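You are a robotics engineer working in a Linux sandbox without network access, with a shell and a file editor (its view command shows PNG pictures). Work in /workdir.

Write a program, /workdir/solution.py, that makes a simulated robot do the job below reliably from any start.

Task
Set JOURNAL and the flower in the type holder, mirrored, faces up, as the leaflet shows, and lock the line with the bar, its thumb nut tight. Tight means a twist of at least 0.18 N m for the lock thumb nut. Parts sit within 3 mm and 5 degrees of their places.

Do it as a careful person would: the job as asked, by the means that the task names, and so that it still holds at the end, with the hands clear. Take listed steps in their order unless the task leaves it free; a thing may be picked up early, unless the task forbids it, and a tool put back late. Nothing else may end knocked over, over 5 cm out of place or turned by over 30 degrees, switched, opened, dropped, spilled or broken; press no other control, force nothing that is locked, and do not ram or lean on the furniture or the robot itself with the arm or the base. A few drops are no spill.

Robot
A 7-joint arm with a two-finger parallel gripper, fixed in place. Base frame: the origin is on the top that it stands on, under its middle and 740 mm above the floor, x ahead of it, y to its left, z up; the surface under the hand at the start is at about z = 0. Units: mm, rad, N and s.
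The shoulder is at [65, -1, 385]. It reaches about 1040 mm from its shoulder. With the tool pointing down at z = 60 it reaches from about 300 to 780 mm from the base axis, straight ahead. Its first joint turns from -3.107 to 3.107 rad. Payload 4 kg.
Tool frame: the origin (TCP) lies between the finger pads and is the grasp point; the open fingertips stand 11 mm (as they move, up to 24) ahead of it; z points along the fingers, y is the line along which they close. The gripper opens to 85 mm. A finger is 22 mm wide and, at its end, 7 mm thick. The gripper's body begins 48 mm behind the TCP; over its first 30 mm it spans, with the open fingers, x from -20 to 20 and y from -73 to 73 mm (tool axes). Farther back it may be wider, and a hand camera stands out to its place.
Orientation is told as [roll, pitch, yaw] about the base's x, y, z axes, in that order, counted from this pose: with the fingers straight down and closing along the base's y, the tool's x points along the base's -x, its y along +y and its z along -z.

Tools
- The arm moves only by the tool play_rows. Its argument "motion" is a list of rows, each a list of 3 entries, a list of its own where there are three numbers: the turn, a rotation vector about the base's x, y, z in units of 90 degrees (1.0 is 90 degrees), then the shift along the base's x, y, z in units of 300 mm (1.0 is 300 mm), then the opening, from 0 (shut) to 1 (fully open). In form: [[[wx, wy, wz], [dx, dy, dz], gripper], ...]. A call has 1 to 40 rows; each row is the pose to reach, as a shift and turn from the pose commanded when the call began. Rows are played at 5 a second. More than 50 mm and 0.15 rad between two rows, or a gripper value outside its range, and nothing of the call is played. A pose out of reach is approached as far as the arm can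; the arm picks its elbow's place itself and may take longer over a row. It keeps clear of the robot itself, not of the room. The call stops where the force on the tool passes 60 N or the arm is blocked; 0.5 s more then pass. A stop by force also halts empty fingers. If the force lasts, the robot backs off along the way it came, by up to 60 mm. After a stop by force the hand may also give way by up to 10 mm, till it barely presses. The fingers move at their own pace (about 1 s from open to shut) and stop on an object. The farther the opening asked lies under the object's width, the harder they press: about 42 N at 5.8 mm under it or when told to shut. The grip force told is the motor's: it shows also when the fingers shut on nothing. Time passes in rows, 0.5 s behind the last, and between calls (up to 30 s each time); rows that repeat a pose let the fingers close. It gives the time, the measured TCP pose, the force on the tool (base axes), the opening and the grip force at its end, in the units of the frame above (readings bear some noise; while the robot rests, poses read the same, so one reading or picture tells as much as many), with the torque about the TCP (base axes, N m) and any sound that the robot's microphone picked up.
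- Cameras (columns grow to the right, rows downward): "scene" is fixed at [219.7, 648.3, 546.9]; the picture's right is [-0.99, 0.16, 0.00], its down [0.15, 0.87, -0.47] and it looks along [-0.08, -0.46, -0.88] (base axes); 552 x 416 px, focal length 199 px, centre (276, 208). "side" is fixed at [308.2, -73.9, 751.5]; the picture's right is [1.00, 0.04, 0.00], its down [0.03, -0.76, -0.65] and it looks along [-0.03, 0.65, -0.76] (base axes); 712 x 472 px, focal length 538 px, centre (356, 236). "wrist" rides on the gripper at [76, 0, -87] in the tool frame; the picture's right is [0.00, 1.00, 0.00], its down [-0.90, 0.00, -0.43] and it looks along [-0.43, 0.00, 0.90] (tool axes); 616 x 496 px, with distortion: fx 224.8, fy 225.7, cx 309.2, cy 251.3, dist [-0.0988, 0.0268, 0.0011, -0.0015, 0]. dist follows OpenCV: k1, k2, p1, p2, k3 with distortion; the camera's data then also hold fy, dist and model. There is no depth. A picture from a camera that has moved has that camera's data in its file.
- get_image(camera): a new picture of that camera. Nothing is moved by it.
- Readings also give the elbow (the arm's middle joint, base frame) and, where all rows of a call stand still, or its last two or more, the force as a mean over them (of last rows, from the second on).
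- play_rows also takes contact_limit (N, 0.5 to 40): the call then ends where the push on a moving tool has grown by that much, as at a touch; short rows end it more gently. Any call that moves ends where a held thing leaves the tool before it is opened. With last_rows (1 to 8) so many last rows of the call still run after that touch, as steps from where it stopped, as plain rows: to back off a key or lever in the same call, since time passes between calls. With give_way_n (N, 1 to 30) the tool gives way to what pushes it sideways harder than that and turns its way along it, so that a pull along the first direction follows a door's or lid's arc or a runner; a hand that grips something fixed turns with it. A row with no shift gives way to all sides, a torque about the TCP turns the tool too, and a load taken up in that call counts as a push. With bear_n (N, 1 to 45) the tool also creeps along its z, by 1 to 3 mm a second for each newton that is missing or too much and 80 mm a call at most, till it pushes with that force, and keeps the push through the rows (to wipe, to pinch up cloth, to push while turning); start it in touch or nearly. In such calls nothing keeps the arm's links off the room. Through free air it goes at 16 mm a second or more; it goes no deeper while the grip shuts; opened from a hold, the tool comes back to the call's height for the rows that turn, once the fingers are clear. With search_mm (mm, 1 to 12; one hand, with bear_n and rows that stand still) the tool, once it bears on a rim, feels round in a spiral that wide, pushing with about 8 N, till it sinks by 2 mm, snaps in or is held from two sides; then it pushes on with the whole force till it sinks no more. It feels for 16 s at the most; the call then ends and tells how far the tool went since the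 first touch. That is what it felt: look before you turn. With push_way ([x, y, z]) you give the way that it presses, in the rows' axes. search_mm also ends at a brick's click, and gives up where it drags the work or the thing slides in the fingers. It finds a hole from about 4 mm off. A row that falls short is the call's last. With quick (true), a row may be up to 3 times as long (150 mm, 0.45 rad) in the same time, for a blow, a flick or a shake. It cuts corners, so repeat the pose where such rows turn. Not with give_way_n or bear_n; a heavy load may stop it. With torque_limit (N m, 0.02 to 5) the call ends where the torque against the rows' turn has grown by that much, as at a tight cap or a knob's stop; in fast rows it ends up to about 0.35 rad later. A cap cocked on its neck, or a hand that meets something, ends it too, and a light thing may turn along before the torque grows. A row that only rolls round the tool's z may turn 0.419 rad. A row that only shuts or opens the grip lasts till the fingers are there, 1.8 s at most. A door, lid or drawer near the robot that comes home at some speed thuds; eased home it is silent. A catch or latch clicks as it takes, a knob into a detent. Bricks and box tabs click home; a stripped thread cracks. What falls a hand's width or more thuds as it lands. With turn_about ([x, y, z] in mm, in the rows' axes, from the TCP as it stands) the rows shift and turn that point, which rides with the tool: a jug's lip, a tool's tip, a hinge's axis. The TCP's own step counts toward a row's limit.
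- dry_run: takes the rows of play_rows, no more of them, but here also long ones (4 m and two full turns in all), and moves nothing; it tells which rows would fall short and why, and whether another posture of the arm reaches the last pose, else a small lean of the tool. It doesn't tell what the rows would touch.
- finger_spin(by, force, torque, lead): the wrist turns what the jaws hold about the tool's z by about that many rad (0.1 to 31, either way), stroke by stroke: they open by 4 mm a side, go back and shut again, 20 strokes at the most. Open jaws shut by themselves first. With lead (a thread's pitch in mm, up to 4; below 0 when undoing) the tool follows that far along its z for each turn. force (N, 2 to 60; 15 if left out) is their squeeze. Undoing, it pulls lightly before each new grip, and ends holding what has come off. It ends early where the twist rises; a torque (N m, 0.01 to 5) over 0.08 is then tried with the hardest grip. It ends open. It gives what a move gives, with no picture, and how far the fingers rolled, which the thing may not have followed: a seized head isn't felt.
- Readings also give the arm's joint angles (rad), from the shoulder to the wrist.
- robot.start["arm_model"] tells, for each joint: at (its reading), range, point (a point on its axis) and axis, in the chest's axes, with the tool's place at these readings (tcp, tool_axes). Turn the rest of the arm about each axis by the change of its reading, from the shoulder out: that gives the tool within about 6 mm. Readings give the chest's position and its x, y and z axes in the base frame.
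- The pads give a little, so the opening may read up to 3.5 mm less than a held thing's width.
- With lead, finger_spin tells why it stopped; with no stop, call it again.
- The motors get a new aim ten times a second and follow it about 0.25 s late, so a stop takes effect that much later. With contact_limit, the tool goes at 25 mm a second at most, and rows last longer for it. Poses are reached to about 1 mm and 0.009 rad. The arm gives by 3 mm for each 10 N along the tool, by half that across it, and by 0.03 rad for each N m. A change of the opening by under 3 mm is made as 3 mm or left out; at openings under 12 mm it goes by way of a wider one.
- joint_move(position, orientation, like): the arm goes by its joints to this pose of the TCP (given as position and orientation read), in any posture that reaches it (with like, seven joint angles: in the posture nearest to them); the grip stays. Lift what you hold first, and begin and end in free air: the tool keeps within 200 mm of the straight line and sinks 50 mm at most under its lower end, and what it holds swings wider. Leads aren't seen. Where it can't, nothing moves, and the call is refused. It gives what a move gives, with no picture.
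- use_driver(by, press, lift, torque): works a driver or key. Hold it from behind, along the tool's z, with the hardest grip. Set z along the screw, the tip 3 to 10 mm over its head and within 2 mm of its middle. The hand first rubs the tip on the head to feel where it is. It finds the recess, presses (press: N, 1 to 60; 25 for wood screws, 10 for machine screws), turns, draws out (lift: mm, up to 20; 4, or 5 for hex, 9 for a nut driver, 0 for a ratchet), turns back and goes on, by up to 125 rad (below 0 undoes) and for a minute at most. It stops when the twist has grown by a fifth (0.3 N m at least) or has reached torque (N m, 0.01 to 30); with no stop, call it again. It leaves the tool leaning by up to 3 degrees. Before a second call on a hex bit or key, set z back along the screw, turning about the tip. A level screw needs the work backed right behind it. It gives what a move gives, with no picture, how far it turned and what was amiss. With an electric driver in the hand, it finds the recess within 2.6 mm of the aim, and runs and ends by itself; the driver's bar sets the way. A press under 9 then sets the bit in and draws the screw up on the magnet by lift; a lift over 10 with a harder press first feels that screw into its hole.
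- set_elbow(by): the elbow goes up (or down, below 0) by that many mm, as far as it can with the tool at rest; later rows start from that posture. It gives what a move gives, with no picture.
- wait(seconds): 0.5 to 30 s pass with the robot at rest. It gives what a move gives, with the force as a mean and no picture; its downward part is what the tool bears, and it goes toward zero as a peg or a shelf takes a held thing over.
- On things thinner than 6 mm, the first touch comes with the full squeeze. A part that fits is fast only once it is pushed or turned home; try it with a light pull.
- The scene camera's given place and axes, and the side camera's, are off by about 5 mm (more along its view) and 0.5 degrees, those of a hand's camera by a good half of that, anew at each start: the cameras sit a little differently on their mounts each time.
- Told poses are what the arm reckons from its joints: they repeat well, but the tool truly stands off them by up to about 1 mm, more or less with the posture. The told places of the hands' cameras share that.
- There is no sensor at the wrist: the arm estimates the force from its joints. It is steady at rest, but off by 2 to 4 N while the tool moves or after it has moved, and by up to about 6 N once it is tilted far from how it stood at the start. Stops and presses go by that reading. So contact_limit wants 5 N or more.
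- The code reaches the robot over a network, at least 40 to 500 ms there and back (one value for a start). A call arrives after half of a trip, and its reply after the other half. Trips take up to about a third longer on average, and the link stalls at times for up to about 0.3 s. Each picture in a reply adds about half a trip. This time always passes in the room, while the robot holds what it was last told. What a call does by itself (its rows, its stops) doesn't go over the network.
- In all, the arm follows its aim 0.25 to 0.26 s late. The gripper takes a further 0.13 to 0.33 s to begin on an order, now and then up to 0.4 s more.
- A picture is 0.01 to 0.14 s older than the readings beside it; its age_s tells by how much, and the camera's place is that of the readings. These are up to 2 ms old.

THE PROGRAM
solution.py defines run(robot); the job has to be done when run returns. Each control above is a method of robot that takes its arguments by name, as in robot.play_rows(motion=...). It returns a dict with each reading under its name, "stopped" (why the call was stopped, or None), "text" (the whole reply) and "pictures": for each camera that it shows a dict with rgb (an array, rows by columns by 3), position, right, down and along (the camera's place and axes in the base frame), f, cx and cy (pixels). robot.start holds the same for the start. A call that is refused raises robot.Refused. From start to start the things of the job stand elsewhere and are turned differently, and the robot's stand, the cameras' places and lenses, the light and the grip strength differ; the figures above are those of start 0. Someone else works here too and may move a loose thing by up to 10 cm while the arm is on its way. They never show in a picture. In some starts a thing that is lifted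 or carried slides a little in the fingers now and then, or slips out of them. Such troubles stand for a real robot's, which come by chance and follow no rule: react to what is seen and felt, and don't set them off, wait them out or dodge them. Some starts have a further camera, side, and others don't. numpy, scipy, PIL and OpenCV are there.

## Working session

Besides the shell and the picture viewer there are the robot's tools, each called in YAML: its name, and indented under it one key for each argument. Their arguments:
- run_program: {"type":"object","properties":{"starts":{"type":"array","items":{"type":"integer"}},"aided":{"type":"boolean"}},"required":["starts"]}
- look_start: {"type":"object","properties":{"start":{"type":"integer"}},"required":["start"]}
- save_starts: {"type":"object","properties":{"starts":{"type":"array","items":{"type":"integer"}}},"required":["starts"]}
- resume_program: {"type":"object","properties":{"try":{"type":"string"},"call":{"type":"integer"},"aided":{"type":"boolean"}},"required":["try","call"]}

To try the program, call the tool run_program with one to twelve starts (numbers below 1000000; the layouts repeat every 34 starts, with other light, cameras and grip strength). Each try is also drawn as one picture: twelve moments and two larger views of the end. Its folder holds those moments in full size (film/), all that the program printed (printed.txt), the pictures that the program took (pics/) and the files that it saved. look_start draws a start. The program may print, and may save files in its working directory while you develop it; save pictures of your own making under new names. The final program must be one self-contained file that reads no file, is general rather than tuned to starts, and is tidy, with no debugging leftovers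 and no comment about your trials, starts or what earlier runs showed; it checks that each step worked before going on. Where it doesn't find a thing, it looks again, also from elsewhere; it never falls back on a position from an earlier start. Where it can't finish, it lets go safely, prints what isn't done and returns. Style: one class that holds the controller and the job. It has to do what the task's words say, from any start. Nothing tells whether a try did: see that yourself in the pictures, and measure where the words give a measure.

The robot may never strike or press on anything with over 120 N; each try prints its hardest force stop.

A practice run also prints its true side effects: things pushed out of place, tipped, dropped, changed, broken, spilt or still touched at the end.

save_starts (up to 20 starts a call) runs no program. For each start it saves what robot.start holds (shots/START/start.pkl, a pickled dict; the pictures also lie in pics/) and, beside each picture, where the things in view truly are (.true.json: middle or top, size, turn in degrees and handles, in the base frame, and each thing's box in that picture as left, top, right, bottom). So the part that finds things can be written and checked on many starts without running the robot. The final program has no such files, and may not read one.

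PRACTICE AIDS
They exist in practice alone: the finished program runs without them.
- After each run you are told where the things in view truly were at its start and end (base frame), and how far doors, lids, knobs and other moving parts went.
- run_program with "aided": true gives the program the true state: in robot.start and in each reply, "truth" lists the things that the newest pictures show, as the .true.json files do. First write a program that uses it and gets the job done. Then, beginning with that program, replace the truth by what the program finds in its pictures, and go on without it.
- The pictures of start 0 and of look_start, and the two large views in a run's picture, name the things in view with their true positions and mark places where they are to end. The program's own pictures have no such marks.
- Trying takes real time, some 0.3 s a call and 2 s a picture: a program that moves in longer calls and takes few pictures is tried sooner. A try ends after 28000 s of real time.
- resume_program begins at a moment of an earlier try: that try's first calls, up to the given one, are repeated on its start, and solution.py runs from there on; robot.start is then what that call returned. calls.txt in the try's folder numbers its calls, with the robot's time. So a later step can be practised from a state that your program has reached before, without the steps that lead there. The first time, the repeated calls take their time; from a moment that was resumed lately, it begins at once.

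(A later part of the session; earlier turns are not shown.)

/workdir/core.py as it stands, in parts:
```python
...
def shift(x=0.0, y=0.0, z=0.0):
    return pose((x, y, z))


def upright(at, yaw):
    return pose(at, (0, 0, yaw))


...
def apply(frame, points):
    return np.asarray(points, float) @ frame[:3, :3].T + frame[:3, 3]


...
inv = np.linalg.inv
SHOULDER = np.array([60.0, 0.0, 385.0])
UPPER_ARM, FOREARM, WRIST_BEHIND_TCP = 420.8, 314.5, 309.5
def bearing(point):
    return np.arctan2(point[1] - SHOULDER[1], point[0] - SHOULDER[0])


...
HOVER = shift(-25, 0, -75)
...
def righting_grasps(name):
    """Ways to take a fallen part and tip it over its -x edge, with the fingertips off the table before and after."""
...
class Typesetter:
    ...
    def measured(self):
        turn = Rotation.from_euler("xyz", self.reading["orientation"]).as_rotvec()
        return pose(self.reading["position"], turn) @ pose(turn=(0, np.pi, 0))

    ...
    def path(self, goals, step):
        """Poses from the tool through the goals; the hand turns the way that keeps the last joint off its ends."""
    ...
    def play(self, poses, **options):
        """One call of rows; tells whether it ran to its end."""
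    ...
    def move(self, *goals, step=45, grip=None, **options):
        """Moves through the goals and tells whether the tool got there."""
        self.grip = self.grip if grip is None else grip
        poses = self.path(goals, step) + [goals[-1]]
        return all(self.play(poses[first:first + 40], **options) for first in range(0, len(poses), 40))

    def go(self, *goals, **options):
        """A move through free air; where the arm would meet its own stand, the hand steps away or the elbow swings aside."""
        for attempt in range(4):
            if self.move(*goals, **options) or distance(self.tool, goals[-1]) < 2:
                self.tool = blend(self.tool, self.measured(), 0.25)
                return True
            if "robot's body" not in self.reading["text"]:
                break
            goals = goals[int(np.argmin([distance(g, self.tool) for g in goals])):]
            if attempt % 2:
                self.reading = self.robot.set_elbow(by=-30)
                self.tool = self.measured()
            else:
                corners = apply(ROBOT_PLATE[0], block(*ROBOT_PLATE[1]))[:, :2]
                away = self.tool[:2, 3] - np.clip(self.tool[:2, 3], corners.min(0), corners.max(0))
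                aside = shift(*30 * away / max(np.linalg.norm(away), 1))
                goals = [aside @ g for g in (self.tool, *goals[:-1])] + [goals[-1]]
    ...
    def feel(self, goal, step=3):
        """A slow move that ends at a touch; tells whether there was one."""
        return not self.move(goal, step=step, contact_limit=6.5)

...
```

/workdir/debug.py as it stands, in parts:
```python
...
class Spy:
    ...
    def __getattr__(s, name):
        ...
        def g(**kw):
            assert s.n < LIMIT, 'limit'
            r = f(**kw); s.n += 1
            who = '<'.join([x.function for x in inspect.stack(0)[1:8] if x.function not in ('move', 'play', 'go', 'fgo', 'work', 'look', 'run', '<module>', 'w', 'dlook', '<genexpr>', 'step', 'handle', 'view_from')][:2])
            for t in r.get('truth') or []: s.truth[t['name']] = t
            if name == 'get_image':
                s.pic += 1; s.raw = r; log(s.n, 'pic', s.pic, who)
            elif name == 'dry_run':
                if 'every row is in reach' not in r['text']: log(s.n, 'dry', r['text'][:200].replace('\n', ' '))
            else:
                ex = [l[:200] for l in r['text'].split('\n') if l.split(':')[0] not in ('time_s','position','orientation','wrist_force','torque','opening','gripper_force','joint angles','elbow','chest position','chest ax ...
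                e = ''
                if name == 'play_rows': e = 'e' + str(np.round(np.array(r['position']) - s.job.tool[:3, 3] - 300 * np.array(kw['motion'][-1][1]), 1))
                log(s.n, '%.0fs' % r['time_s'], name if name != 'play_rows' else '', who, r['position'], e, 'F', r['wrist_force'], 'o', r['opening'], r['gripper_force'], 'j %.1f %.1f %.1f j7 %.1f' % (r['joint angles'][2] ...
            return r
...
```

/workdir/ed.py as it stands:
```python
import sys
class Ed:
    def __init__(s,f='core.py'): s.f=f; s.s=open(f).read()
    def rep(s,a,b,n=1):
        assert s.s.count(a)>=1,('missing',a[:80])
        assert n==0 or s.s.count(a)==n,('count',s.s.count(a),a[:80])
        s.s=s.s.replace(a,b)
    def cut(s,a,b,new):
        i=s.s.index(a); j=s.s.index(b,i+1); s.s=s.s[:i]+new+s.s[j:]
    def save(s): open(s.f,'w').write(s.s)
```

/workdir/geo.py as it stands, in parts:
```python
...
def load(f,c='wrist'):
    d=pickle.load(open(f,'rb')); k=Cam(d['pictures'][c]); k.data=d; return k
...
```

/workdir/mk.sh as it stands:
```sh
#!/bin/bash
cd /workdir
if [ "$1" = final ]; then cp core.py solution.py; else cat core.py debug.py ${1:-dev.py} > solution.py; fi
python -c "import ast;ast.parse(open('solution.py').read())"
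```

run_program:
  starts: [142,143,146,147,150,152]
  aided: true

```text
start 142: the program ran to its end; ended at 1420 s after 656 calls; force stops 0; side effects: none; picture: runs/035_start142/film.png
truly, at the start (base frame, mm): letter j type middle [749.0, 215.0, 17.0], turned -17.0 degrees; letter o type middle [691.0, 183.0, 17.0], turned -17.0 degrees; letter u type middle [633.0, 150.0, 17.0], turned -17.0 degrees; letter r type middle [735.0, 169.0, 17.0], turned -17.0 degrees; letter n type middle [647.0, 196.0, 17.0], turned -17.0 degrees; letter a type middle [617.0, 256.0, 17.0], turned -17.0 degrees; letter l type middle [603.0, 210.0, 17.0], turned -17.0 degrees; flower type middle [677.0, 137.0, 17.0], turned -17.0 degrees; lock bar middle [375.0, 395.0, 5.0], turned 135.0 degrees; lock thumb nut middle [171.0, 206.0, 6.0], turned -169.0 degrees; letter t type middle [589.0, 164.0, 17.0], turned -17.0 degrees; type case middle [669.0, 189.0, 6.0], turned -17.0 degrees; letter d type middle [661.0, 242.0, 17.0], turned -17.0 degrees; letter e type middle [705.0, 228.0, 17.0], turned -17.0 degrees
truly, at the end (base frame, mm): letter j type middle [482.0, 206.0, 52.0], turned 0.0 degrees; letter o type middle [468.0, 206.0, 52.0], turned -180.0 degrees; letter u type middle [453.0, 206.0, 52.0], turned 0.0 degrees; letter r type middle [438.0, 206.0, 52.0], turned 0.0 degrees; letter n type middle [423.0, 206.0, 52.0], turned 0.0 degrees; letter a type middle [406.0, 206.0, 52.0], turned 0.0 degrees; letter l type middle [392.0, 206.0, 52.0], turned 0.0 degrees; flower type middle [376.0, 206.0, 52.0], turned 0.0 degrees; lock bar middle [335.0, 206.0, 44.0], turned 0.0 degrees; lock thumb nut middle [325.0, 206.0, 55.0], turned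 -161.0 degrees; letter t type middle [589.0, 164.0, 17.0], turned -17.0 degrees; leaflet middle [400.0, 548.0, 133.0], turned -3.0 degrees; letter d type middle [661.0, 242.0, 17.0], turned -17.0 degrees; type case middle [669.0, 189.0, 6.0], turned -17.0 degrees; foil proof board middle [40.0, 436.0, 2.0], turned 6.0 degrees; letter e type middle [705.0, 228.0, 17.0], turned -17.0 degrees

start 143: the program ran to its end; ended at 1104 s after 490 calls; force stops 0; side effects: none; picture: runs/035_start143/film.png
truly, at the start (base frame, mm): letter j type middle [776.0, 307.0, 17.0], turned 5.0 degrees; letter o type middle [734.0, 256.0, 17.0], turned 5.0 degrees; letter u type middle [692.0, 204.0, 17.0], turned 5.0 degrees; letter r type middle [780.0, 259.0, 17.0], turned 5.0 degrees; letter n type middle [688.0, 252.0, 17.0], turned 5.0 degrees; letter a type middle [639.0, 296.0, 17.0], turned 5.0 degrees; letter l type middle [643.0, 248.0, 17.0], turned 5.0 degrees; flower type middle [738.0, 208.0, 17.0], turned 5.0 degrees; lock bar middle [194.0, 326.0, 5.0], turned -140.0 degrees; lock thumb nut middle [420.0, 180.0, 6.0], turned 142.0 degrees; letter t type middle [647.0, 200.0, 17.0], turned 5.0 degrees
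truly, at the end (base frame, mm): letter j type middle [532.0, 256.0, 52.0], turned 0.0 degrees; letter o type middle [518.0, 256.0, 52.0], turned 0.0 degrees; letter u type middle [503.0, 256.0, 52.0], turned 0.0 degrees; letter r type middle [488.0, 256.0, 52.0], turned 0.0 degrees; letter n type middle [473.0, 256.0, 52.0], turned 0.0 degrees; letter a type middle [456.0, 256.0, 52.0], turned 0.0 degrees; letter l type middle [441.0, 256.0, 52.0], turned 0.0 degrees; flower type middle [425.0, 256.0, 52.0], turned 0.0 degrees; lock bar middle [384.0, 256.0, 44.0], turned 0.0 degrees; lock thumb nut middle [375.0, 256.0, 55.0], turned -164.0 degrees; letter t type middle [647.0, 200.0, 17.0], turned 5.0 degrees; leaflet middle [574.0, 535.0, 133.0], turned 15.0 degrees; letter d type middle [685.0, 300.0, 17.0], turned 5.0 degrees; type case middle [711.0, 254.0, 6.0], turned 5.0 degrees; letter e type middle [730.0, 304.0, 17.0], turned 5.0 degrees; foil proof board middle [90.0, 486.0, 2.0], turned 6.0 degrees

start 146: the program ran to its end; ended at 758 s after 319 calls; force stops 0; side effects: none; picture: runs/035_start146/film.png
truly, at the start (base frame, mm): letter j type middle [681.0, 207.0, 17.0], turned 32.0 degrees; letter o type middle [668.0, 142.0, 17.0], turned 32.0 degrees; letter u type middle [654.0, 77.0, 17.0], turned 32.0 degrees; letter r type middle [707.0, 166.0, 17.0], turned 32.0 degrees; letter n type middle [629.0, 118.0, 17.0], turned 32.0 degrees; letter a type middle [564.0, 134.0, 17.0], turned 32.0 degrees; letter l type middle [590.0, 93.0, 17.0], turned 32.0 degrees; flower type middle [693.0, 101.0, 17.0], turned 32.0 degrees; lock bar middle [224.0, 305.0, 5.0], turned -141.0 degrees; lock thumb nut middle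 [530.0, 346.0, 6.0], turned -4.0 degrees; leaflet middle [528.0, 558.0, 133.0], turned -12.0 degrees; letter d type middle [603.0, 158.0, 17.0], turned 32.0 degrees; letter e type middle [642.0, 183.0, 17.0], turned 32.0 degrees; foil proof board middle [90.0, 486.0, 2.0], turned 6.0 degrees; type case middle [648.0, 130.0, 6.0], turned 32.0 degrees
truly, at the end (base frame, mm): letter j type middle [532.0, 256.0, 52.0], turned 0.0 degrees; letter o type middle [519.0, 256.0, 52.0], turned 0.0 degrees; letter u type middle [503.0, 256.0, 52.0], turned 0.0 degrees; letter r type middle [488.0, 256.0, 52.0], turned 0.0 degrees; letter n type middle [473.0, 256.0, 52.0], turned 0.0 degrees; letter a type middle [456.0, 256.0, 52.0], turned 0.0 degrees; letter l type middle [441.0, 256.0, 52.0], turned 0.0 degrees; flower type middle [426.0, 256.0, 52.0], turned 0.0 degrees; lock bar middle [385.0, 256.0, 44.0], turned 0.0 degrees; lock thumb nut middle [375.0, 256.0, 55.0], turned 58.0 degrees; letter d type middle [603.0, 158.0, 17.0], turned 32.0 degrees; letter e type middle [642.0, 183.0, 17.0], turned 32.0 degrees; leaflet middle [528.0, 558.0, 133.0], turned -12.0 degrees; type case middle [648.0, 130.0, 6.0], turned 32.0 degrees; letter t type middle [615.0, 52.0, 17.0], turned 32.0 degrees; foil proof board middle [90.0, 486.0, 2.0], turned 6.0 degrees

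start 147: the program ran to its end; ended at 1203 s after 568 calls; force stops 0; side effects: none; picture: runs/035_start147/film.png
truly, at the start (base frame, mm): letter j type middle [509.0, 593.0, 17.0], turned 40.0 degrees; letter o type middle [504.0, 527.0, 17.0], turned 40.0 degrees; letter u type middle [499.0, 460.0, 17.0], turned 40.0 degrees; letter r type middle [539.0, 556.0, 17.0], turned 40.0 degrees; letter n type middle [469.0, 497.0, 17.0], turned 40.0 degrees; letter a type middle [402.0, 505.0, 17.0], turned 40.0 degrees; letter l type middle [433.0, 468.0, 17.0], turned 40.0 degrees; flower type middle [535.0, 490.0, 17.0], turned 40.0 degrees; lock bar middle [359.0, 340.0, 5.0], turned -81.0 degrees; lock thumb nut middle [244.0, 204.0, 6.0], turned -63.0 degrees; leaflet middle [102.0, 517.0, 133.0], turned 34.0 degrees; letter d type middle [438.0, 534.0, 17.0], turned 40.0 degrees; letter t type middle [464.0, 431.0, 17.0], turned 40.0 degrees; letter e type middle [473.0, 564.0, 17.0], turned 40.0 degrees; foil proof board middle [-139.0, 266.0, 2.0], turned 51.0 degrees; type case middle [486.0, 512.0, 6.0], turned 40.0 degrees
truly, at the end (base frame, mm): letter j type middle [337.0, 416.0, 52.0], turned 45.0 degrees; letter o type middle [327.0, 406.0, 52.0], turned 45.0 degrees; letter u type middle [316.0, 395.0, 52.0], turned 45.0 degrees; letter r type middle [305.0, 385.0, 52.0], turned 44.0 degrees; letter n type middle [295.0, 374.0, 52.0], turned 44.0 degrees; letter a type middle [283.0, 362.0, 52.0], turned 45.0 degrees; letter l type middle [273.0, 351.0, 52.0], turned 45.0 degrees; flower type middle [261.0, 341.0, 52.0], turned 45.0 degrees; lock bar middle [233.0, 312.0, 44.0], turned 45.0 degrees; lock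 thumb nut middle [225.0, 305.0, 55.0], turned -104.0 degrees; leaflet middle [102.0, 517.0, 133.0], turned 34.0 degrees; letter t type middle [464.0, 431.0, 17.0], turned 40.0 degrees; letter d type middle [438.0, 534.0, 17.0], turned 40.0 degrees; type case middle [486.0, 512.0, 6.0], turned 40.0 degrees; letter e type middle [473.0, 564.0, 17.0], turned 40.0 degrees; foil proof board middle [-139.0, 266.0, 2.0], turned 51.0 degrees

start 150: the program ran to its end; ended at 858 s after 377 calls; force stops 0; side effects: none; picture: runs/035_start150/film.png
truly, at the start (base frame, mm): letter j type middle [417.0, -104.0, 17.0], turned -126.0 degrees; letter o type middle [406.0, -38.0, 17.0], turned -126.0 degrees; letter u type middle [394.0, 27.0, 17.0], turned -126.0 degrees; letter r type middle [378.0, -75.0, 17.0], turned -126.0 degrees; letter n type middle [433.0, -1.0, 17.0], turned -126.0 degrees; letter a type middle [499.0, 7.0, 17.0], turned -126.0 degrees; letter l type middle [460.0, 36.0, 17.0], turned -126.0 degrees; flower type middle [367.0, -10.0, 17.0], turned -126.0 degrees; lock bar middle [581.0, 441.0, 5.0], turned 62.0 degrees; lock thumb nut middle [504.0, 255.0, 6.0], turned -47.0 degrees; letter d type middle [471.0, -30.0, 17.0], turned -126.0 degrees; letter e type middle [444.0, -67.0, 17.0], turned -126.0 degrees; letter t type middle [421.0, 64.0, 17.0], turned -126.0 degrees; type case middle [419.0, -20.0, 6.0], turned -126.0 degrees; leaflet middle [821.0, -6.0, 133.0], turned -128.0 degrees
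truly, at the end (base frame, mm): letter j type middle [512.0, 150.0, 52.0], turned -135.0 degrees; letter o type middle [521.0, 160.0, 52.0], turned -135.0 degrees; letter u type middle [533.0, 171.0, 52.0], turned -135.0 degrees; letter r type middle [543.0, 181.0, 52.0], turned -135.0 degrees; letter n type middle [554.0, 191.0, 52.0], turned -135.0 degrees; letter a type middle [566.0, 203.0, 52.0], turned -135.0 degrees; letter l type middle [576.0, 214.0, 52.0], turned -136.0 degrees; flower type middle [587.0, 225.0, 52.0], turned 44.0 degrees; lock bar middle [616.0, 254.0, 44.0], turned -136.0 degrees; lock thumb nut middle [623.0, 261.0, 55.0], turned 29.0 degrees; letter t type middle [421.0, 64.0, 17.0], turned -126.0 degrees; leaflet middle [821.0, -6.0, 133.0], turned -128.0 degrees; letter d type middle [471.0, -30.0, 17.0], turned -126.0 degrees; type case middle [419.0, -20.0, 6.0], turned -126.0 degrees; letter e type middle [444.0, -67.0, 17.0], turned -126.0 degrees; foil proof board middle [987.0, 300.0, 2.0], turned -129.0 degrees

start 152: the program ran to its end; ended at 1489 s after 796 calls; force stops 0; side effects: pressed on hw sampler2 with the arm or base; picture: runs/035_start152/film.png
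truly, at the start (base frame, mm): letter j type middle [759.0, -101.0, 17.0], turned 24.0 degrees; letter o type middle [737.0, -164.0, 17.0], turned 24.0 degrees; letter u type middle [714.0, -226.0, 17.0], turned 24.0 degrees; letter r type middle [779.0, -145.0, 17.0], turned 24.0 degrees; letter n type middle [694.0, -182.0, 17.0], turned 24.0 degrees; letter a type middle [633.0, -157.0, 17.0], turned 24.0 degrees; letter l type middle [652.0, -201.0, 17.0], turned 24.0 degrees; flower type middle [756.0, -208.0, 17.0], turned 24.0 degrees; lock bar middle [532.0, -135.0, 5.0], turned 48.0 degrees; lock thumb nut middle [260.0, -91.0, 6.0], turned -42.0 degrees; letter t type middle [672.0, -245.0, 17.0], turned 24.0 degrees
truly, at the end (base frame, mm): letter j type middle [632.0, -44.0, 52.0], turned 0.0 degrees; letter o type middle [618.0, -44.0, 52.0], turned 0.0 degrees; letter u type middle [602.0, -44.0, 52.0], turned 0.0 degrees; letter r type middle [588.0, -44.0, 52.0], turned 0.0 degrees; letter n type middle [572.0, -44.0, 52.0], turned -180.0 degrees; letter a type middle [556.0, -44.0, 52.0], turned 0.0 degrees; letter l type middle [541.0, -44.0, 52.0], turned 0.0 degrees; flower type middle [525.0, -44.0, 52.0], turned 0.0 degrees; lock bar middle [485.0, -44.0, 44.0], turned 0.0 degrees; lock thumb nut middle [475.0, -44.0, 55.0], turned 26.0 degrees; letter d type middle [675.0, -138.0, 17.0], turned 24.0 degrees; letter e type middle [717.0, -120.0, 17.0], turned 24.0 degrees; letter t type middle [672.0, -245.0, 17.0], turned 24.0 degrees; type case middle [716.0, -173.0, 6.0], turned 24.0 degrees; leaflet middle [677.0, 280.0, 133.0], turned 7.0 degrees; foil proof board middle [190.0, 186.0, 2.0], turned 6.0 degrees
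```

```bash
cd /workdir && python summ.py 035; cat runs/035*/printed.txt
```

```text
035_start142 J:Sp!iSppiSpgiSciSpgiSpgSp O:p!iSpgSp U:p R:p!iSpgiSpgRiSpd1 N:p A:p L:p!iSpgiSpgS?S?pgRiSpgSpd2 flo:p bar:p[-20.5] nut:iSpg[-0.1]p!iSp[-5.2]ttttttttttttttTT | END [] cpu 160 
035_start143 J:Sp O:p U:p R:pp N:p A:p L:p!iSpg[-2.0]iSpg[2.2]S?S?xxiS?S?pgiSpg[2.2]S?S?pgiSpgiSpgSp flo:p bar:iSp[-20.5] nut:p[-4.5]ttttttttttttttTT | END [] cpu 92 
035_start146 J:Sp O:p!Sp U:p R:p N:p A:p L:p flo:p bar:iSp!iSp[-20.1] nut:p[-4.8]ttttttttttttttTT | END [] cpu 29 
035_start147 J:Sp O:p U:p R:p N:p(-1.61,0.05) A:p!iSpg[2.5]Sxx?Sp(-2.13,-0.22) L:p!RiSpg[4.2]iSpgSpp flo:p!iSpg[9.4]iSpgiSpg[2.1]Sp bar:p!iSpgiSpgiSpgiSp(-1.99,0.39)[-19.6]d1 nut:p[-5.2]ttttttttttttttTT | END [] cpu 72 
035_start150 J:Sp O:p U:p R:p N:p A:p L:p!Sp flo:p!iSpgiSpg[1.9]Sp bar:pgpgp[-20.1]d7 nut:p[-5.2]ttttttttttttttTT | END [] cpu 35 
035_start152 J:Sp!iSpgiSpgSp O:p U:p[2.1] R:xx?Sp N:p!iSppiSpgiSpgiSBBBBBBBBBBBBBBBBiSBBBBBBBBBBBBBBBBBBBiSBiSpgiSBBBBBBBBBBBBiSBBBBBBBBBBBBBBBBiSpg!iSBBBBBBBBBBBBBBBBiSBBBBBBBBBBBBBBBBBBBiSpgSpd7 A:p L:p flo:p bar:p!iSp[-20.1]d1 nut:iSpg[-0.4]p[-4.8]ttttttttttttttTT | END [] cpu 142 
```

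```bash
cd /workdir && grep -n "blocked" runs/035_start152/log.txt | grep -v " dry " | cut -c1-330 | head -8; n=$(grep -n "blocked" runs/035_start152/log.txt | grep -v " dry " | head -1 | cut -d: -f1); sed -n "$((n-32)),$((n+6))p" runs/035_start152/log.txt | cut -c1-210
```

```text
283:241 436s  travel [504.8, 119.0, 85.8] e[ 40.  -12.5  34.6] F [0.6, -3.3, 0.9] o 30.0 0.1 j 0.8 0.4 0.2 j7 -2.0 ['the forearm leant on something, up to 74 N', 'hardest press of base, trunk or arm so far: 72 N', 'stopped in row 14: the arm was blocked (forearm on something outside); the commanded pose is now the measured one']
284:243 438s  travel [505.5, 107.5, 108.1] e[ -5.1  27.8 -71.9] F [0.8, -2.6, -0.5] o 30.0 0.1 j 0.7 0.6 -0.0 j7 -1.8 ['the forearm leant on something, up to 59 N', 'hardest press of base, trunk or arm so far: 72 N', 'stopped in row 4: the arm was blocked; the commanded pose is now the measured one']
285:244 439s  travel<look_for_case [506.0, 105.0, 105.8] e[-138.8  148.7 -184.2] F [0.7, -2.1, -0.3] o 30.0 0.1 j 0.7 0.6 -0.0 j7 -1.7 ['the upper arm leant on something, up to 48 N', 'hardest press of base, trunk or arm so far: 72 N', 'stopped in row 2: the arm was blocked (upper arm on something outside); the commanded pose is
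287:246 441s  travel<look_for_case [505.6, 104.2, 105.7] e[-101.4   69.5 -184.3] F [0.4, -1.4, -0.5] o 30.0 0.0 j 0.7 0.6 -0.0 j7 -1.7 ['the upper arm leant on something, up to 51 N', 'hardest press of base, trunk or arm so far: 72 N', 'stopped in row 2: the arm was blocked (upper arm on something outside); the commanded pose is
289:248 443s  travel<look_for_case [504.9, 101.9, 104.5] e[-102.   223.9 -185.5] F [1.2, -1.9, 0.2] o 30.0 0.2 j 0.7 0.6 -0.0 j7 -1.7 ['the upper arm leant on something, up to 35 N', 'hardest press of base, trunk or arm so far: 72 N', 'stopped in row 2: the arm was blocked (upper arm on something outside); the commanded pose is 
291:250 444s  travel<look_for_case [501.5, 102.0, 102.2] e[  -1.7   54.7 -187.8] F [1.5, -3.2, 1.1] o 30.0 0.1 j 0.7 0.6 -0.0 j7 -1.7 ['the upper arm leant on something, up to 52 N', 'hardest press of base, trunk or arm so far: 72 N', 'stopped in row 2: the arm was blocked (upper arm on something outside); the commanded pose is 
293:252 446s  travel<look_for_case [499.5, 97.8, 101.6] e[  -3.7  232.4 -188.4] F [0.3, -1.8, 1.1] o 30.0 0.1 j 0.7 0.7 -0.0 j7 -1.7 ['the upper arm leant on something, up to 48 N', 'hardest press of base, trunk or arm so far: 72 N', 'stopped in row 2: the arm was blocked (upper arm on something outside); the commanded pose is n
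296:255 449s  travel [502.2, 91.4, 99.4] e[-179.   254.   -80.6] F [0.5, -2.4, -0.2] o 30.0 0.1 j 0.7 0.7 -0.0 j7 -1.6 ['the upper arm leant on something, up to 60 N', 'hardest press of base, trunk or arm so far: 72 N', 'stopped in row 2: the arm was blocked (upper arm on something outside); the commanded pose is now the measure
213 pic 41 search
   SUSPECTS (0.7 128.7 -0.0|0.0 t0.0) 0.97 (0.7 128.7 -0.0|0.0 t0.0) 0.94
215 390s  travel [487.2, 36.1, 105.2] e[-0.  -0.1  0.2] F [0.1, -0.6, 1.1] o 35.6 0.0 j -0.4 0.5 0.5 j7 0.1 
216 pic 42 inspect<search
218 394s  travel [487.0, -51.4, 94.9] e[ 0.5 -0.4 -0.1] F [1.0, -0.2, -0.2] o 35.6 0.1 j -0.2 0.3 0.5 j7 -0.2 
219 pic 43 inspect<search
   ENDS -8: 0.47 122: 0.59
   INSPECT True [0.98, 0.96, 0.94, 0.94] ('type', (21, 15, 17)) ('(1.8 128.2 -0.0|90.8 t0.0)', 'TRUE letter n type(2.2 128.7 -0.0|1.0 t0.0) tilt 90 top 17.0')
   SEARCH N None missing ['N', 'nut'] ('type', (21, 15, 17))
   PLAN ('type', (21, 15, 17)) (0.0 0.0 26.7|-90.0 t0.0) STAGE
221 398s  travel [521.0, 84.3, 102.2] e[-0.6  0.1  0.5] F [-0.6, -1.9, -0.1] o 35.6 0.1 j -0.2 0.3 0.6 j7 -0.4 
222 401s  feel<pick [546.8, 84.7, 66.4] e[ 0.2  0.2 -0.3] F [-0.7, -1.3, 1.3] o 35.6 0.0 j -0.2 0.3 0.6 j7 -0.4 
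223 404s  feel<pick [546.2, 84.4, 26.3] e[-0.4 -0.1 -0.4] F [0.6, -0.8, 1.3] o 35.6 0.1 j -0.2 0.3 0.5 j7 -0.4 
224 406s  set_grip<pick [546.3, 84.5, 26.6] e[-0.3  0.  -0.1] F [0.7, -0.7, 1.5] o 23.1 34.8 j -0.2 0.3 0.5 j7 -0.4 
   FREE_SPOT (0.2 128.7 -0.0|150.0 t0.0) (545.0 85.0 26.7|60.0 t0.0)
226 409s  carry<put_down [545.0, 85.5, 40.8] e[0.  0.5 0.1] F [-0.1, -0.9, -1.1] o 23.1 34.6 j -0.4 0.7 0.6 j7 0.3 
227 412s  feel<lower [545.6, 84.5, 26.7] e[ 0.6 -0.5 12. ] F [0.6, -1.3, 1.9] o 23.1 34.7 j -0.4 0.7 0.6 j7 0.3 ["stopped in row 7: the force on the tool changed by as much as was asked; the commanded pose now 
228 413s  lower<put_down [544.5, 84.8, 26.8] e[-0.5 -0.2 -0.1] F [0.8, -0.6, 1.6] o 23.1 34.9 j -0.4 0.7 0.6 j7 0.3 
   LOWER 0.0
229 414s  set_grip<let_go [544.7, 85.9, 26.8] e[-0.3  0.9 -0.1] F [0.7, -1.1, 1.4] o 33.1 0.0 j -0.4 0.7 0.6 j7 0.3 
230 416s  let_go<put_down [544.6, 85.3, 101.7] e[-0.4  0.3 -0.2] F [0.9, -2.6, 0.2] o 33.1 0.0 j -0.5 0.6 0.7 j7 0.4 
232 419s  travel [510.3, 80.0, 180.1] e[-0.2  1.   0.1] F [0.8, -0.9, -0.5] o 33.1 0.0 j -0.3 0.3 0.8 j7 -0.3 
233 pic 44 search
   SUSPECTS (0.2 128.7 -0.0|0.0 t0.0) 0.96 (-1.1 129.4 -0.0|0.0 t0.0) 0.94
235 423s  travel [486.1, 36.6, 104.8] e[-0.6  0.4 -0.2] F [-0.1, -0.9, 0.3] o 33.1 0.1 j -0.4 0.6 0.5 j7 0.1 
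236 pic 45 inspect<search
238 430s  travel [692.4, 70.8, 95.1] e[-0.   0.5  0.1] F [-0.6, -1.3, -0.2] o 33.1 0.0 j 0.3 -0.3 1.0 j7 -2.0 
239 pic 46 inspect<search
   ENDS -7: 0.45 128: 0.60
   INSPECT True [0.97, 0.97, 0.94, 0.93] ('type', (21, 15, 17)) ('(0.2 129.4 -0.0|150.3 t0.0)', 'TRUE letter n type(0.2 129.7 -0.0|60.0 t0.0) tilt 90 top 17.0')
   SEARCH N None missing ['N', 'nut'] ('type', (21, 15, 17))
   PLAN ('type', (21, 15, 17)) (17.6 -0.0 25.6|180.0 t52.7) fits
241 436s  travel [504.8, 119.0, 85.8] e[ 40.  -12.5  34.6] F [0.6, -3.3, 0.9] o 30.0 0.1 j 0.8 0.4 0.2 j7 -2.0 ['the forearm leant on something, up to 74 N', 'hardest press of base, trunk or arm so far: 72 N', 
243 438s  travel [505.5, 107.5, 108.1] e[ -5.1  27.8 -71.9] F [0.8, -2.6, -0.5] o 30.0 0.1 j 0.7 0.6 -0.0 j7 -1.8 ['the forearm leant on something, up to 59 N', 'hardest press of base, trunk or arm so far: 72 N
244 439s  travel<look_for_case [506.0, 105.0, 105.8] e[-138.8  148.7 -184.2] F [0.7, -2.1, -0.3] o 30.0 0.1 j 0.7 0.6 -0.0 j7 -1.7 ['the upper arm leant on something, up to 48 N', 'hardest press of base, trunk 
245 pic 47 look_for_case<lookouts
246 441s  travel<look_for_case [505.6, 104.2, 105.7] e[-101.4   69.5 -184.3] F [0.4, -1.4, -0.5] o 30.0 0.0 j 0.7 0.6 -0.0 j7 -1.7 ['the upper arm leant on something, up to 51 N', 'hardest press of base, trunk 
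247 pic 48 look_for_case<lookouts
248 443s  travel<look_for_case [504.9, 101.9, 104.5] e[-102.   223.9 -185.5] F [1.2, -1.9, 0.2] o 30.0 0.2 j 0.7 0.6 -0.0 j7 -1.7 ['the upper arm leant on something, up to 35 N', 'hardest press of base, trunk o
```

View /workdir/runs/035_start152/film.png

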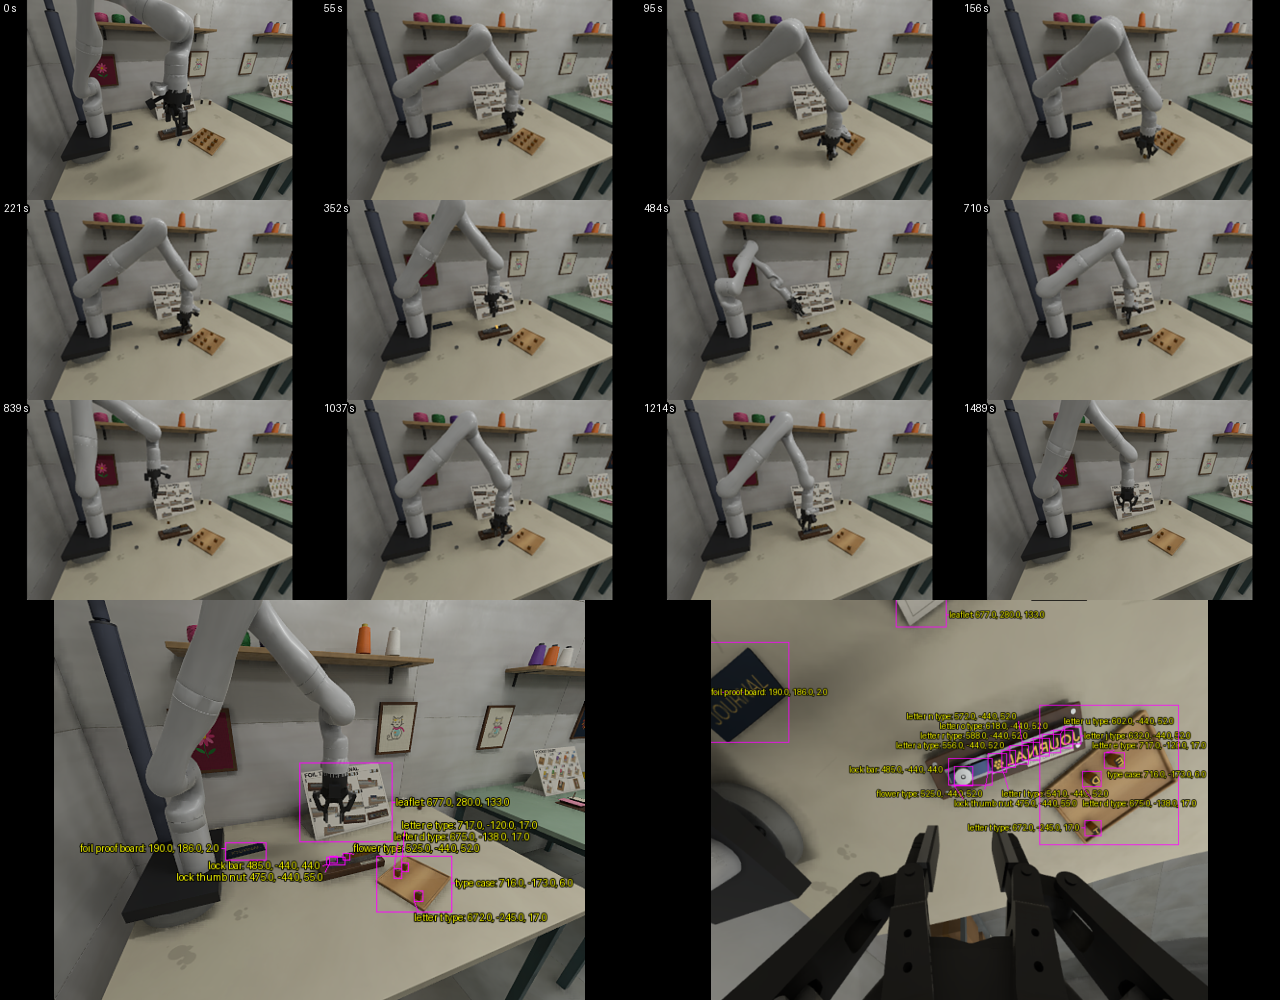

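```bash
cd /workdir && python - <<'E'
from ed import Ed
e=Ed()
e.rep('''        poses = self.path(goals, step) + [goals[-1]]
        return all(self.play(poses[first:first + 40], **options) for first in range(0, len(poses), 40))
''','''        poses = self.path(goals, step) + [goals[-1]]
        leaning = "contact_limit" not in options and max(p[2, 2] for p in poses) > -0.92
        count = 3 if leaning and len(poses) > 4 else 40
        for first in range(0, len(poses), count):
            if not self.play(poses[first:first + count], **options):
                return False
            if count == 3:
                self.keep_elbow_in()
        return True

    def keep_elbow_in(self):
        """Raises the elbow where it swings out toward the wall behind the holder, as it may while the hand leans."""
        elbow, wrist = np.array(self.reading["elbow"]), apply(self.tool, (0, 0, -WRIST_BEHIND_TCP))
        aside = upright(SHOULDER, bearing(wrist))
        out = apply(inv(aside), elbow)[1] * aside[:3, 1] @ self.holder[:3, 1]
        if out > 40 and apply(inv(self.holder), elbow)[1] > 150:
            self.reading = self.robot.set_elbow(by=100)
            self.tool = self.measured()
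''')
e.rep('''leaning = "contact_limit" not in options and max''','''leaning = self.holder is not None and "contact_limit" not in options and max''')
e.save()
e=Ed('debug.py')
e.rep('''*r['joint angles'][4:]), ex or '')''','''*r['joint angles'][4:]), 'el', np.round(r['elbow']), ex or '')''')
e.save()
E
python - <<'E'
import pickle
d=pickle.load(open('/workdir/runs/035_start152/v046.pkl','rb'))
open('/workdir/dev.py','w').write('HOLD=np.array(%r)\n'%d['holder'].tolist()+'''
def run(robot):
    s = Spy(robot); j = s.job = Typesetter(s)
    j.holder = HOLD; j.grip = 30/85
    start = j.tool
    place = HOLD @ upright((0.2, 129.4, 0), np.radians(150.3))
    g = list(righting_grasps(('type', (21, 15, 17))))[0]
    tool = place @ g.tool
    j.go(tool @ HOVER)
    j.feel(tool @ shift(z=-40), 20)
    j.go(tool @ HOVER)
    j.go(start)
''')
E
./mk.sh
```

```text
(no output)
```

resume_program:
  try: "035_start152"
  call: 240
  aided: true

```text
start 152: the program ran to its end; ended at 452 s after 14 calls; force stops 0; side effects: none; picture: runs/036_start152/film.png
truly, at the start (base frame, mm): letter j type middle [759.0, -101.0, 17.0], turned 24.0 degrees; letter o type middle [737.0, -164.0, 17.0], turned 24.0 degrees; letter u type middle [714.0, -226.0, 17.0], turned 24.0 degrees; letter r type middle [779.0, -145.0, 17.0], turned 24.0 degrees; letter n type middle [694.0, -182.0, 17.0], turned 24.0 degrees; letter a type middle [633.0, -157.0, 17.0], turned 24.0 degrees; letter l type middle [652.0, -201.0, 17.0], turned 24.0 degrees; flower type middle [756.0, -208.0, 17.0], turned 24.0 degrees; lock bar middle [532.0, -135.0, 5.0], turned 48.0 degrees; lock thumb nut middle [260.0, -91.0, 6.0], turned -42.0 degrees; letter t type middle [672.0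, -245.0, 17.0], turned 24.0 degrees
truly, at the end (base frame, mm): letter j type middle [632.0, -44.0, 52.0], turned 0.0 degrees; letter o type middle [618.0, -44.0, 52.0], turned 0.0 degrees; letter u type middle [602.0, -44.0, 52.0], turned 0.0 degrees; letter r type middle [587.0, -44.0, 52.0], turned -1.0 degrees; letter n type middle [545.0, 86.0, 9.0], turned 60.0 degrees; letter a type middle [633.0, -157.0, 17.0], turned 24.0 degrees; letter l type middle [652.0, -201.0, 17.0], turned 24.0 degrees; flower type middle [756.0, -208.0, 17.0], turned 24.0 degrees; lock bar middle [532.0, -135.0, 5.0], turned 48.0 degrees; lock thumb nut middle [260.0, -91.0, 6.0], turned -42.0 degrees; leaflet middle [677.0, 280.0, 133.0], turned 7.0 degrees; letter e type middle [717.0, -120.0, 17.0], turned 24.0 degrees; letter d type middle [675.0, -138.0, 17.0], turned 24.0 degrees; type case middle [716.0, -173.0, 6.0], turned 24.0 degrees; letter t type middle [672.0, -245.0, 17.0], turned 24.0 degrees; cotton reel middle [1050.0, 326.0, 28.0], turned 0.0 degrees
```

```bash
cd /workdir && sed 's/e\[.*\] F//; s/_run_code<_run_module_as_main//' runs/036_start152/log.txt | cut -c1-260
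```

```text
1 434s   [643.1, 82.6, 85.7]  [0.7, -0.5, -0.3] o 30.0 0.1 j 0.3 -0.1 1.0 j7 -1.9 el [406. 137. 582.] 
2 435s set_elbow keep_elbow_in<_run_code [643.4, 83.3, 85.6]  F [0.3, -1.7, 0.3] o 30.0 0.1 j 0.2 0.0 1.0 j7 -2.0 el [413. 110. 586.] ['out of reach, approached as far as the arm can: row 1']
3 436s   [594.5, 96.2, 76.3]  [1.0, -1.0, -0.7] o 30.0 0.1 j 0.3 0.2 0.8 j7 -2.0 el [373. 180. 600.] 
4 438s set_elbow keep_elbow_in<_run_code [594.7, 96.7, 76.4]  F [0.9, -1.1, -0.8] o 30.0 0.0 j 0.3 0.2 0.8 j7 -2.0 el [374. 180. 600.] ['out of reach, approached as far as the arm can: row 1']
5 439s   [546.6, 109.9, 66.4]  [0.9, -1.9, -0.5] o 30.0 0.0 j 0.4 0.5 0.5 j7 -2.1 el [310. 263. 597.] 
6 440s set_elbow keep_elbow_in<_run_code [546.1, 110.2, 66.9]  F [0.4, -1.1, -0.8] o 30.0 0.1 j 0.3 0.6 0.6 j7 -2.2 el [319. 251. 602.] ['out of reach, approached as far as the arm can: row 1']
7 442s   [504.3, 120.4, 57.8]  [1.6, -2.8, 0.2] o 30.0 0.1 j 0.6 0.8 0.2 j7 -2.4 el [211. 356. 550.] ['the forearm leant on something, up to 110 N', 'hardest press of base, trunk or arm so far: 104 N', 'stopped in row 3: the arm was blocked (forearm on somethi
8 443s  feel<_run_code [510.3, 116.0, 64.7]  [1.8, -2.9, 1.0] o 30.0 0.2 j 0.7 0.8 0.2 j7 -2.4 el [209. 356. 551.] ['the forearm leant on something, up to 76 N', 'hardest press of base, trunk or arm so far: 104 N', 'stopped in row 2: the arm was blocked (forea
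9 444s   [511.7, 113.6, 68.4]  [1.4, -3.7, 0.7] o 30.0 0.1 j 0.7 0.8 0.2 j7 -2.4 el [208. 356. 553.] ['the forearm leant on something, up to 76 N', 'hardest press of base, trunk or arm so far: 104 N', 'stopped in row 2: the arm was blocked (forearm on somethin
10 446s   [561.0, 102.6, 75.1]  [0.3, -1.7, 0.2] o 30.0 0.1 j 0.3 0.5 0.6 j7 -2.2 el [333. 226. 612.] ['the forearm leant on something, up to 31 N', 'hardest press of base, trunk or arm so far: 104 N']
11 448s set_elbow keep_elbow_in<_run_code [561.3, 101.8, 75.2]  F [1.0, -1.5, 0.2] o 30.0 0.1 j 0.1 0.8 0.7 j7 -2.4 el [355. 189. 618.] ['out of reach, approached as far as the arm can: row 1', 'hardest press of base, trunk or arm so far: 104 N']
12 449s   [610.1, 90.0, 83.2]  [-0.2, -1.1, 0.3] o 30.0 0.0 j -0.0 0.5 0.9 j7 -2.2 el [402. 107. 605.] ['hardest press of base, trunk or arm so far: 104 N']
13 451s   [659.2, 78.8, 90.0]  [0.6, -1.7, -1.1] o 30.0 0.0 j -0.1 0.3 1.0 j7 -2.2 el [428.  47. 583.] ['hardest press of base, trunk or arm so far: 104 N']
14 452s   [691.9, 70.6, 94.8]  [-0.1, -1.7, -0.1] o 30.0 0.0 j -0.1 0.1 1.0 j7 -2.3 el [435.  13. 575.] ['hardest press of base, trunk or arm so far: 104 N']
```

```bash
cd /workdir && python - <<'E'
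from ed import Ed
e=Ed()
e.cut('''        leaning = self.holder is not None''','''    def go(self''','''        return all(self.play(poses[first:first + 40], **options) for first in range(0, len(poses), 40))

''')
e.rep('''        """A move through free air; where the arm would meet its own stand, the hand steps away or the elbow swings aside."""
''','''        """A move through free air. The arm dodges its own stand, and goes back where it meets anything else."""
        start = self.tool
''')
e.rep('''            if "robot's body" not in self.reading["text"]:
                break
''','''            if "robot's body" not in self.reading["text"]:
                if self.reading["stopped"] and not self.move(start):
                    self.move(start)
                break
''')
e.rep('''        """A function that rates how near the hand, at a pose and some openings, comes to things other than the named part."""''',
'''        """A function that rates how near the hand, at a pose and some openings, comes to things other than the named part.

        The elbow swings out where the hand leans, so the wrist then has to keep away from the wall behind the holder.
        """''')
e.rep('''            return (0.04 * np.maximum(6 - gaps, 0) ** 2 + 5 * (gaps < 0.3)).sum() + 0.04 * max(0, (heights[row, column] - points[:, 2]).max())
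''','''            behind = apply(inv(self.holder) @ tool, (0, 0, -WRIST_BEHIND_TCP))[1] + 150 * np.hypot(*tool[:2, 2])
            known = (0.04 * np.maximum(6 - gaps, 0) ** 2 + 5 * (gaps < 0.3)).sum()
            return known + 0.04 * max(0, (heights[row, column] - points[:, 2]).max()) + 0.02 * max(0, behind - 200)
''')
e.save()
E
grep -h "stopped" runs/03[45]_*/log.txt runs/024_*/log.txt | grep -v "feel<\|finger_spin\| dry " | sed "s/.*s  \([a-z_<]*\) .*\(stopped[^;]*\).*/\1 \2/; s/row [0-9]*/row/" | sort | uniq -c | sort -rn | head -20
```

```text
     39 travel stopped in row: the arm was blocked (upper arm on something outside)
     26 travel<look_for_case stopped in row: the arm was blocked (upper arm on something outside)
     23 travel stopped in row: the arm was blocked
      7 travel stopped in row: the arm was blocked (forearm on something outside)
      4 travel<look_for_case stopped in row: the arm was blocked
      4 carry<put_down stopped in row: the held thing left the tool
      3 carry<onto_stud stopped in row: the held thing left the tool
      2 carry<set_type stopped in row: the held thing left the tool
```

```bash
cd /workdir && (echo "DROPS=list(SEATS); ONLY=list(SEATS); CHANCE=0.25; TIMES=1; NEAR=999; TILT=0.5; SEED=2"; cat dev_drops.py) > dev.py; ./mk.sh
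```

```text
(no output)
```

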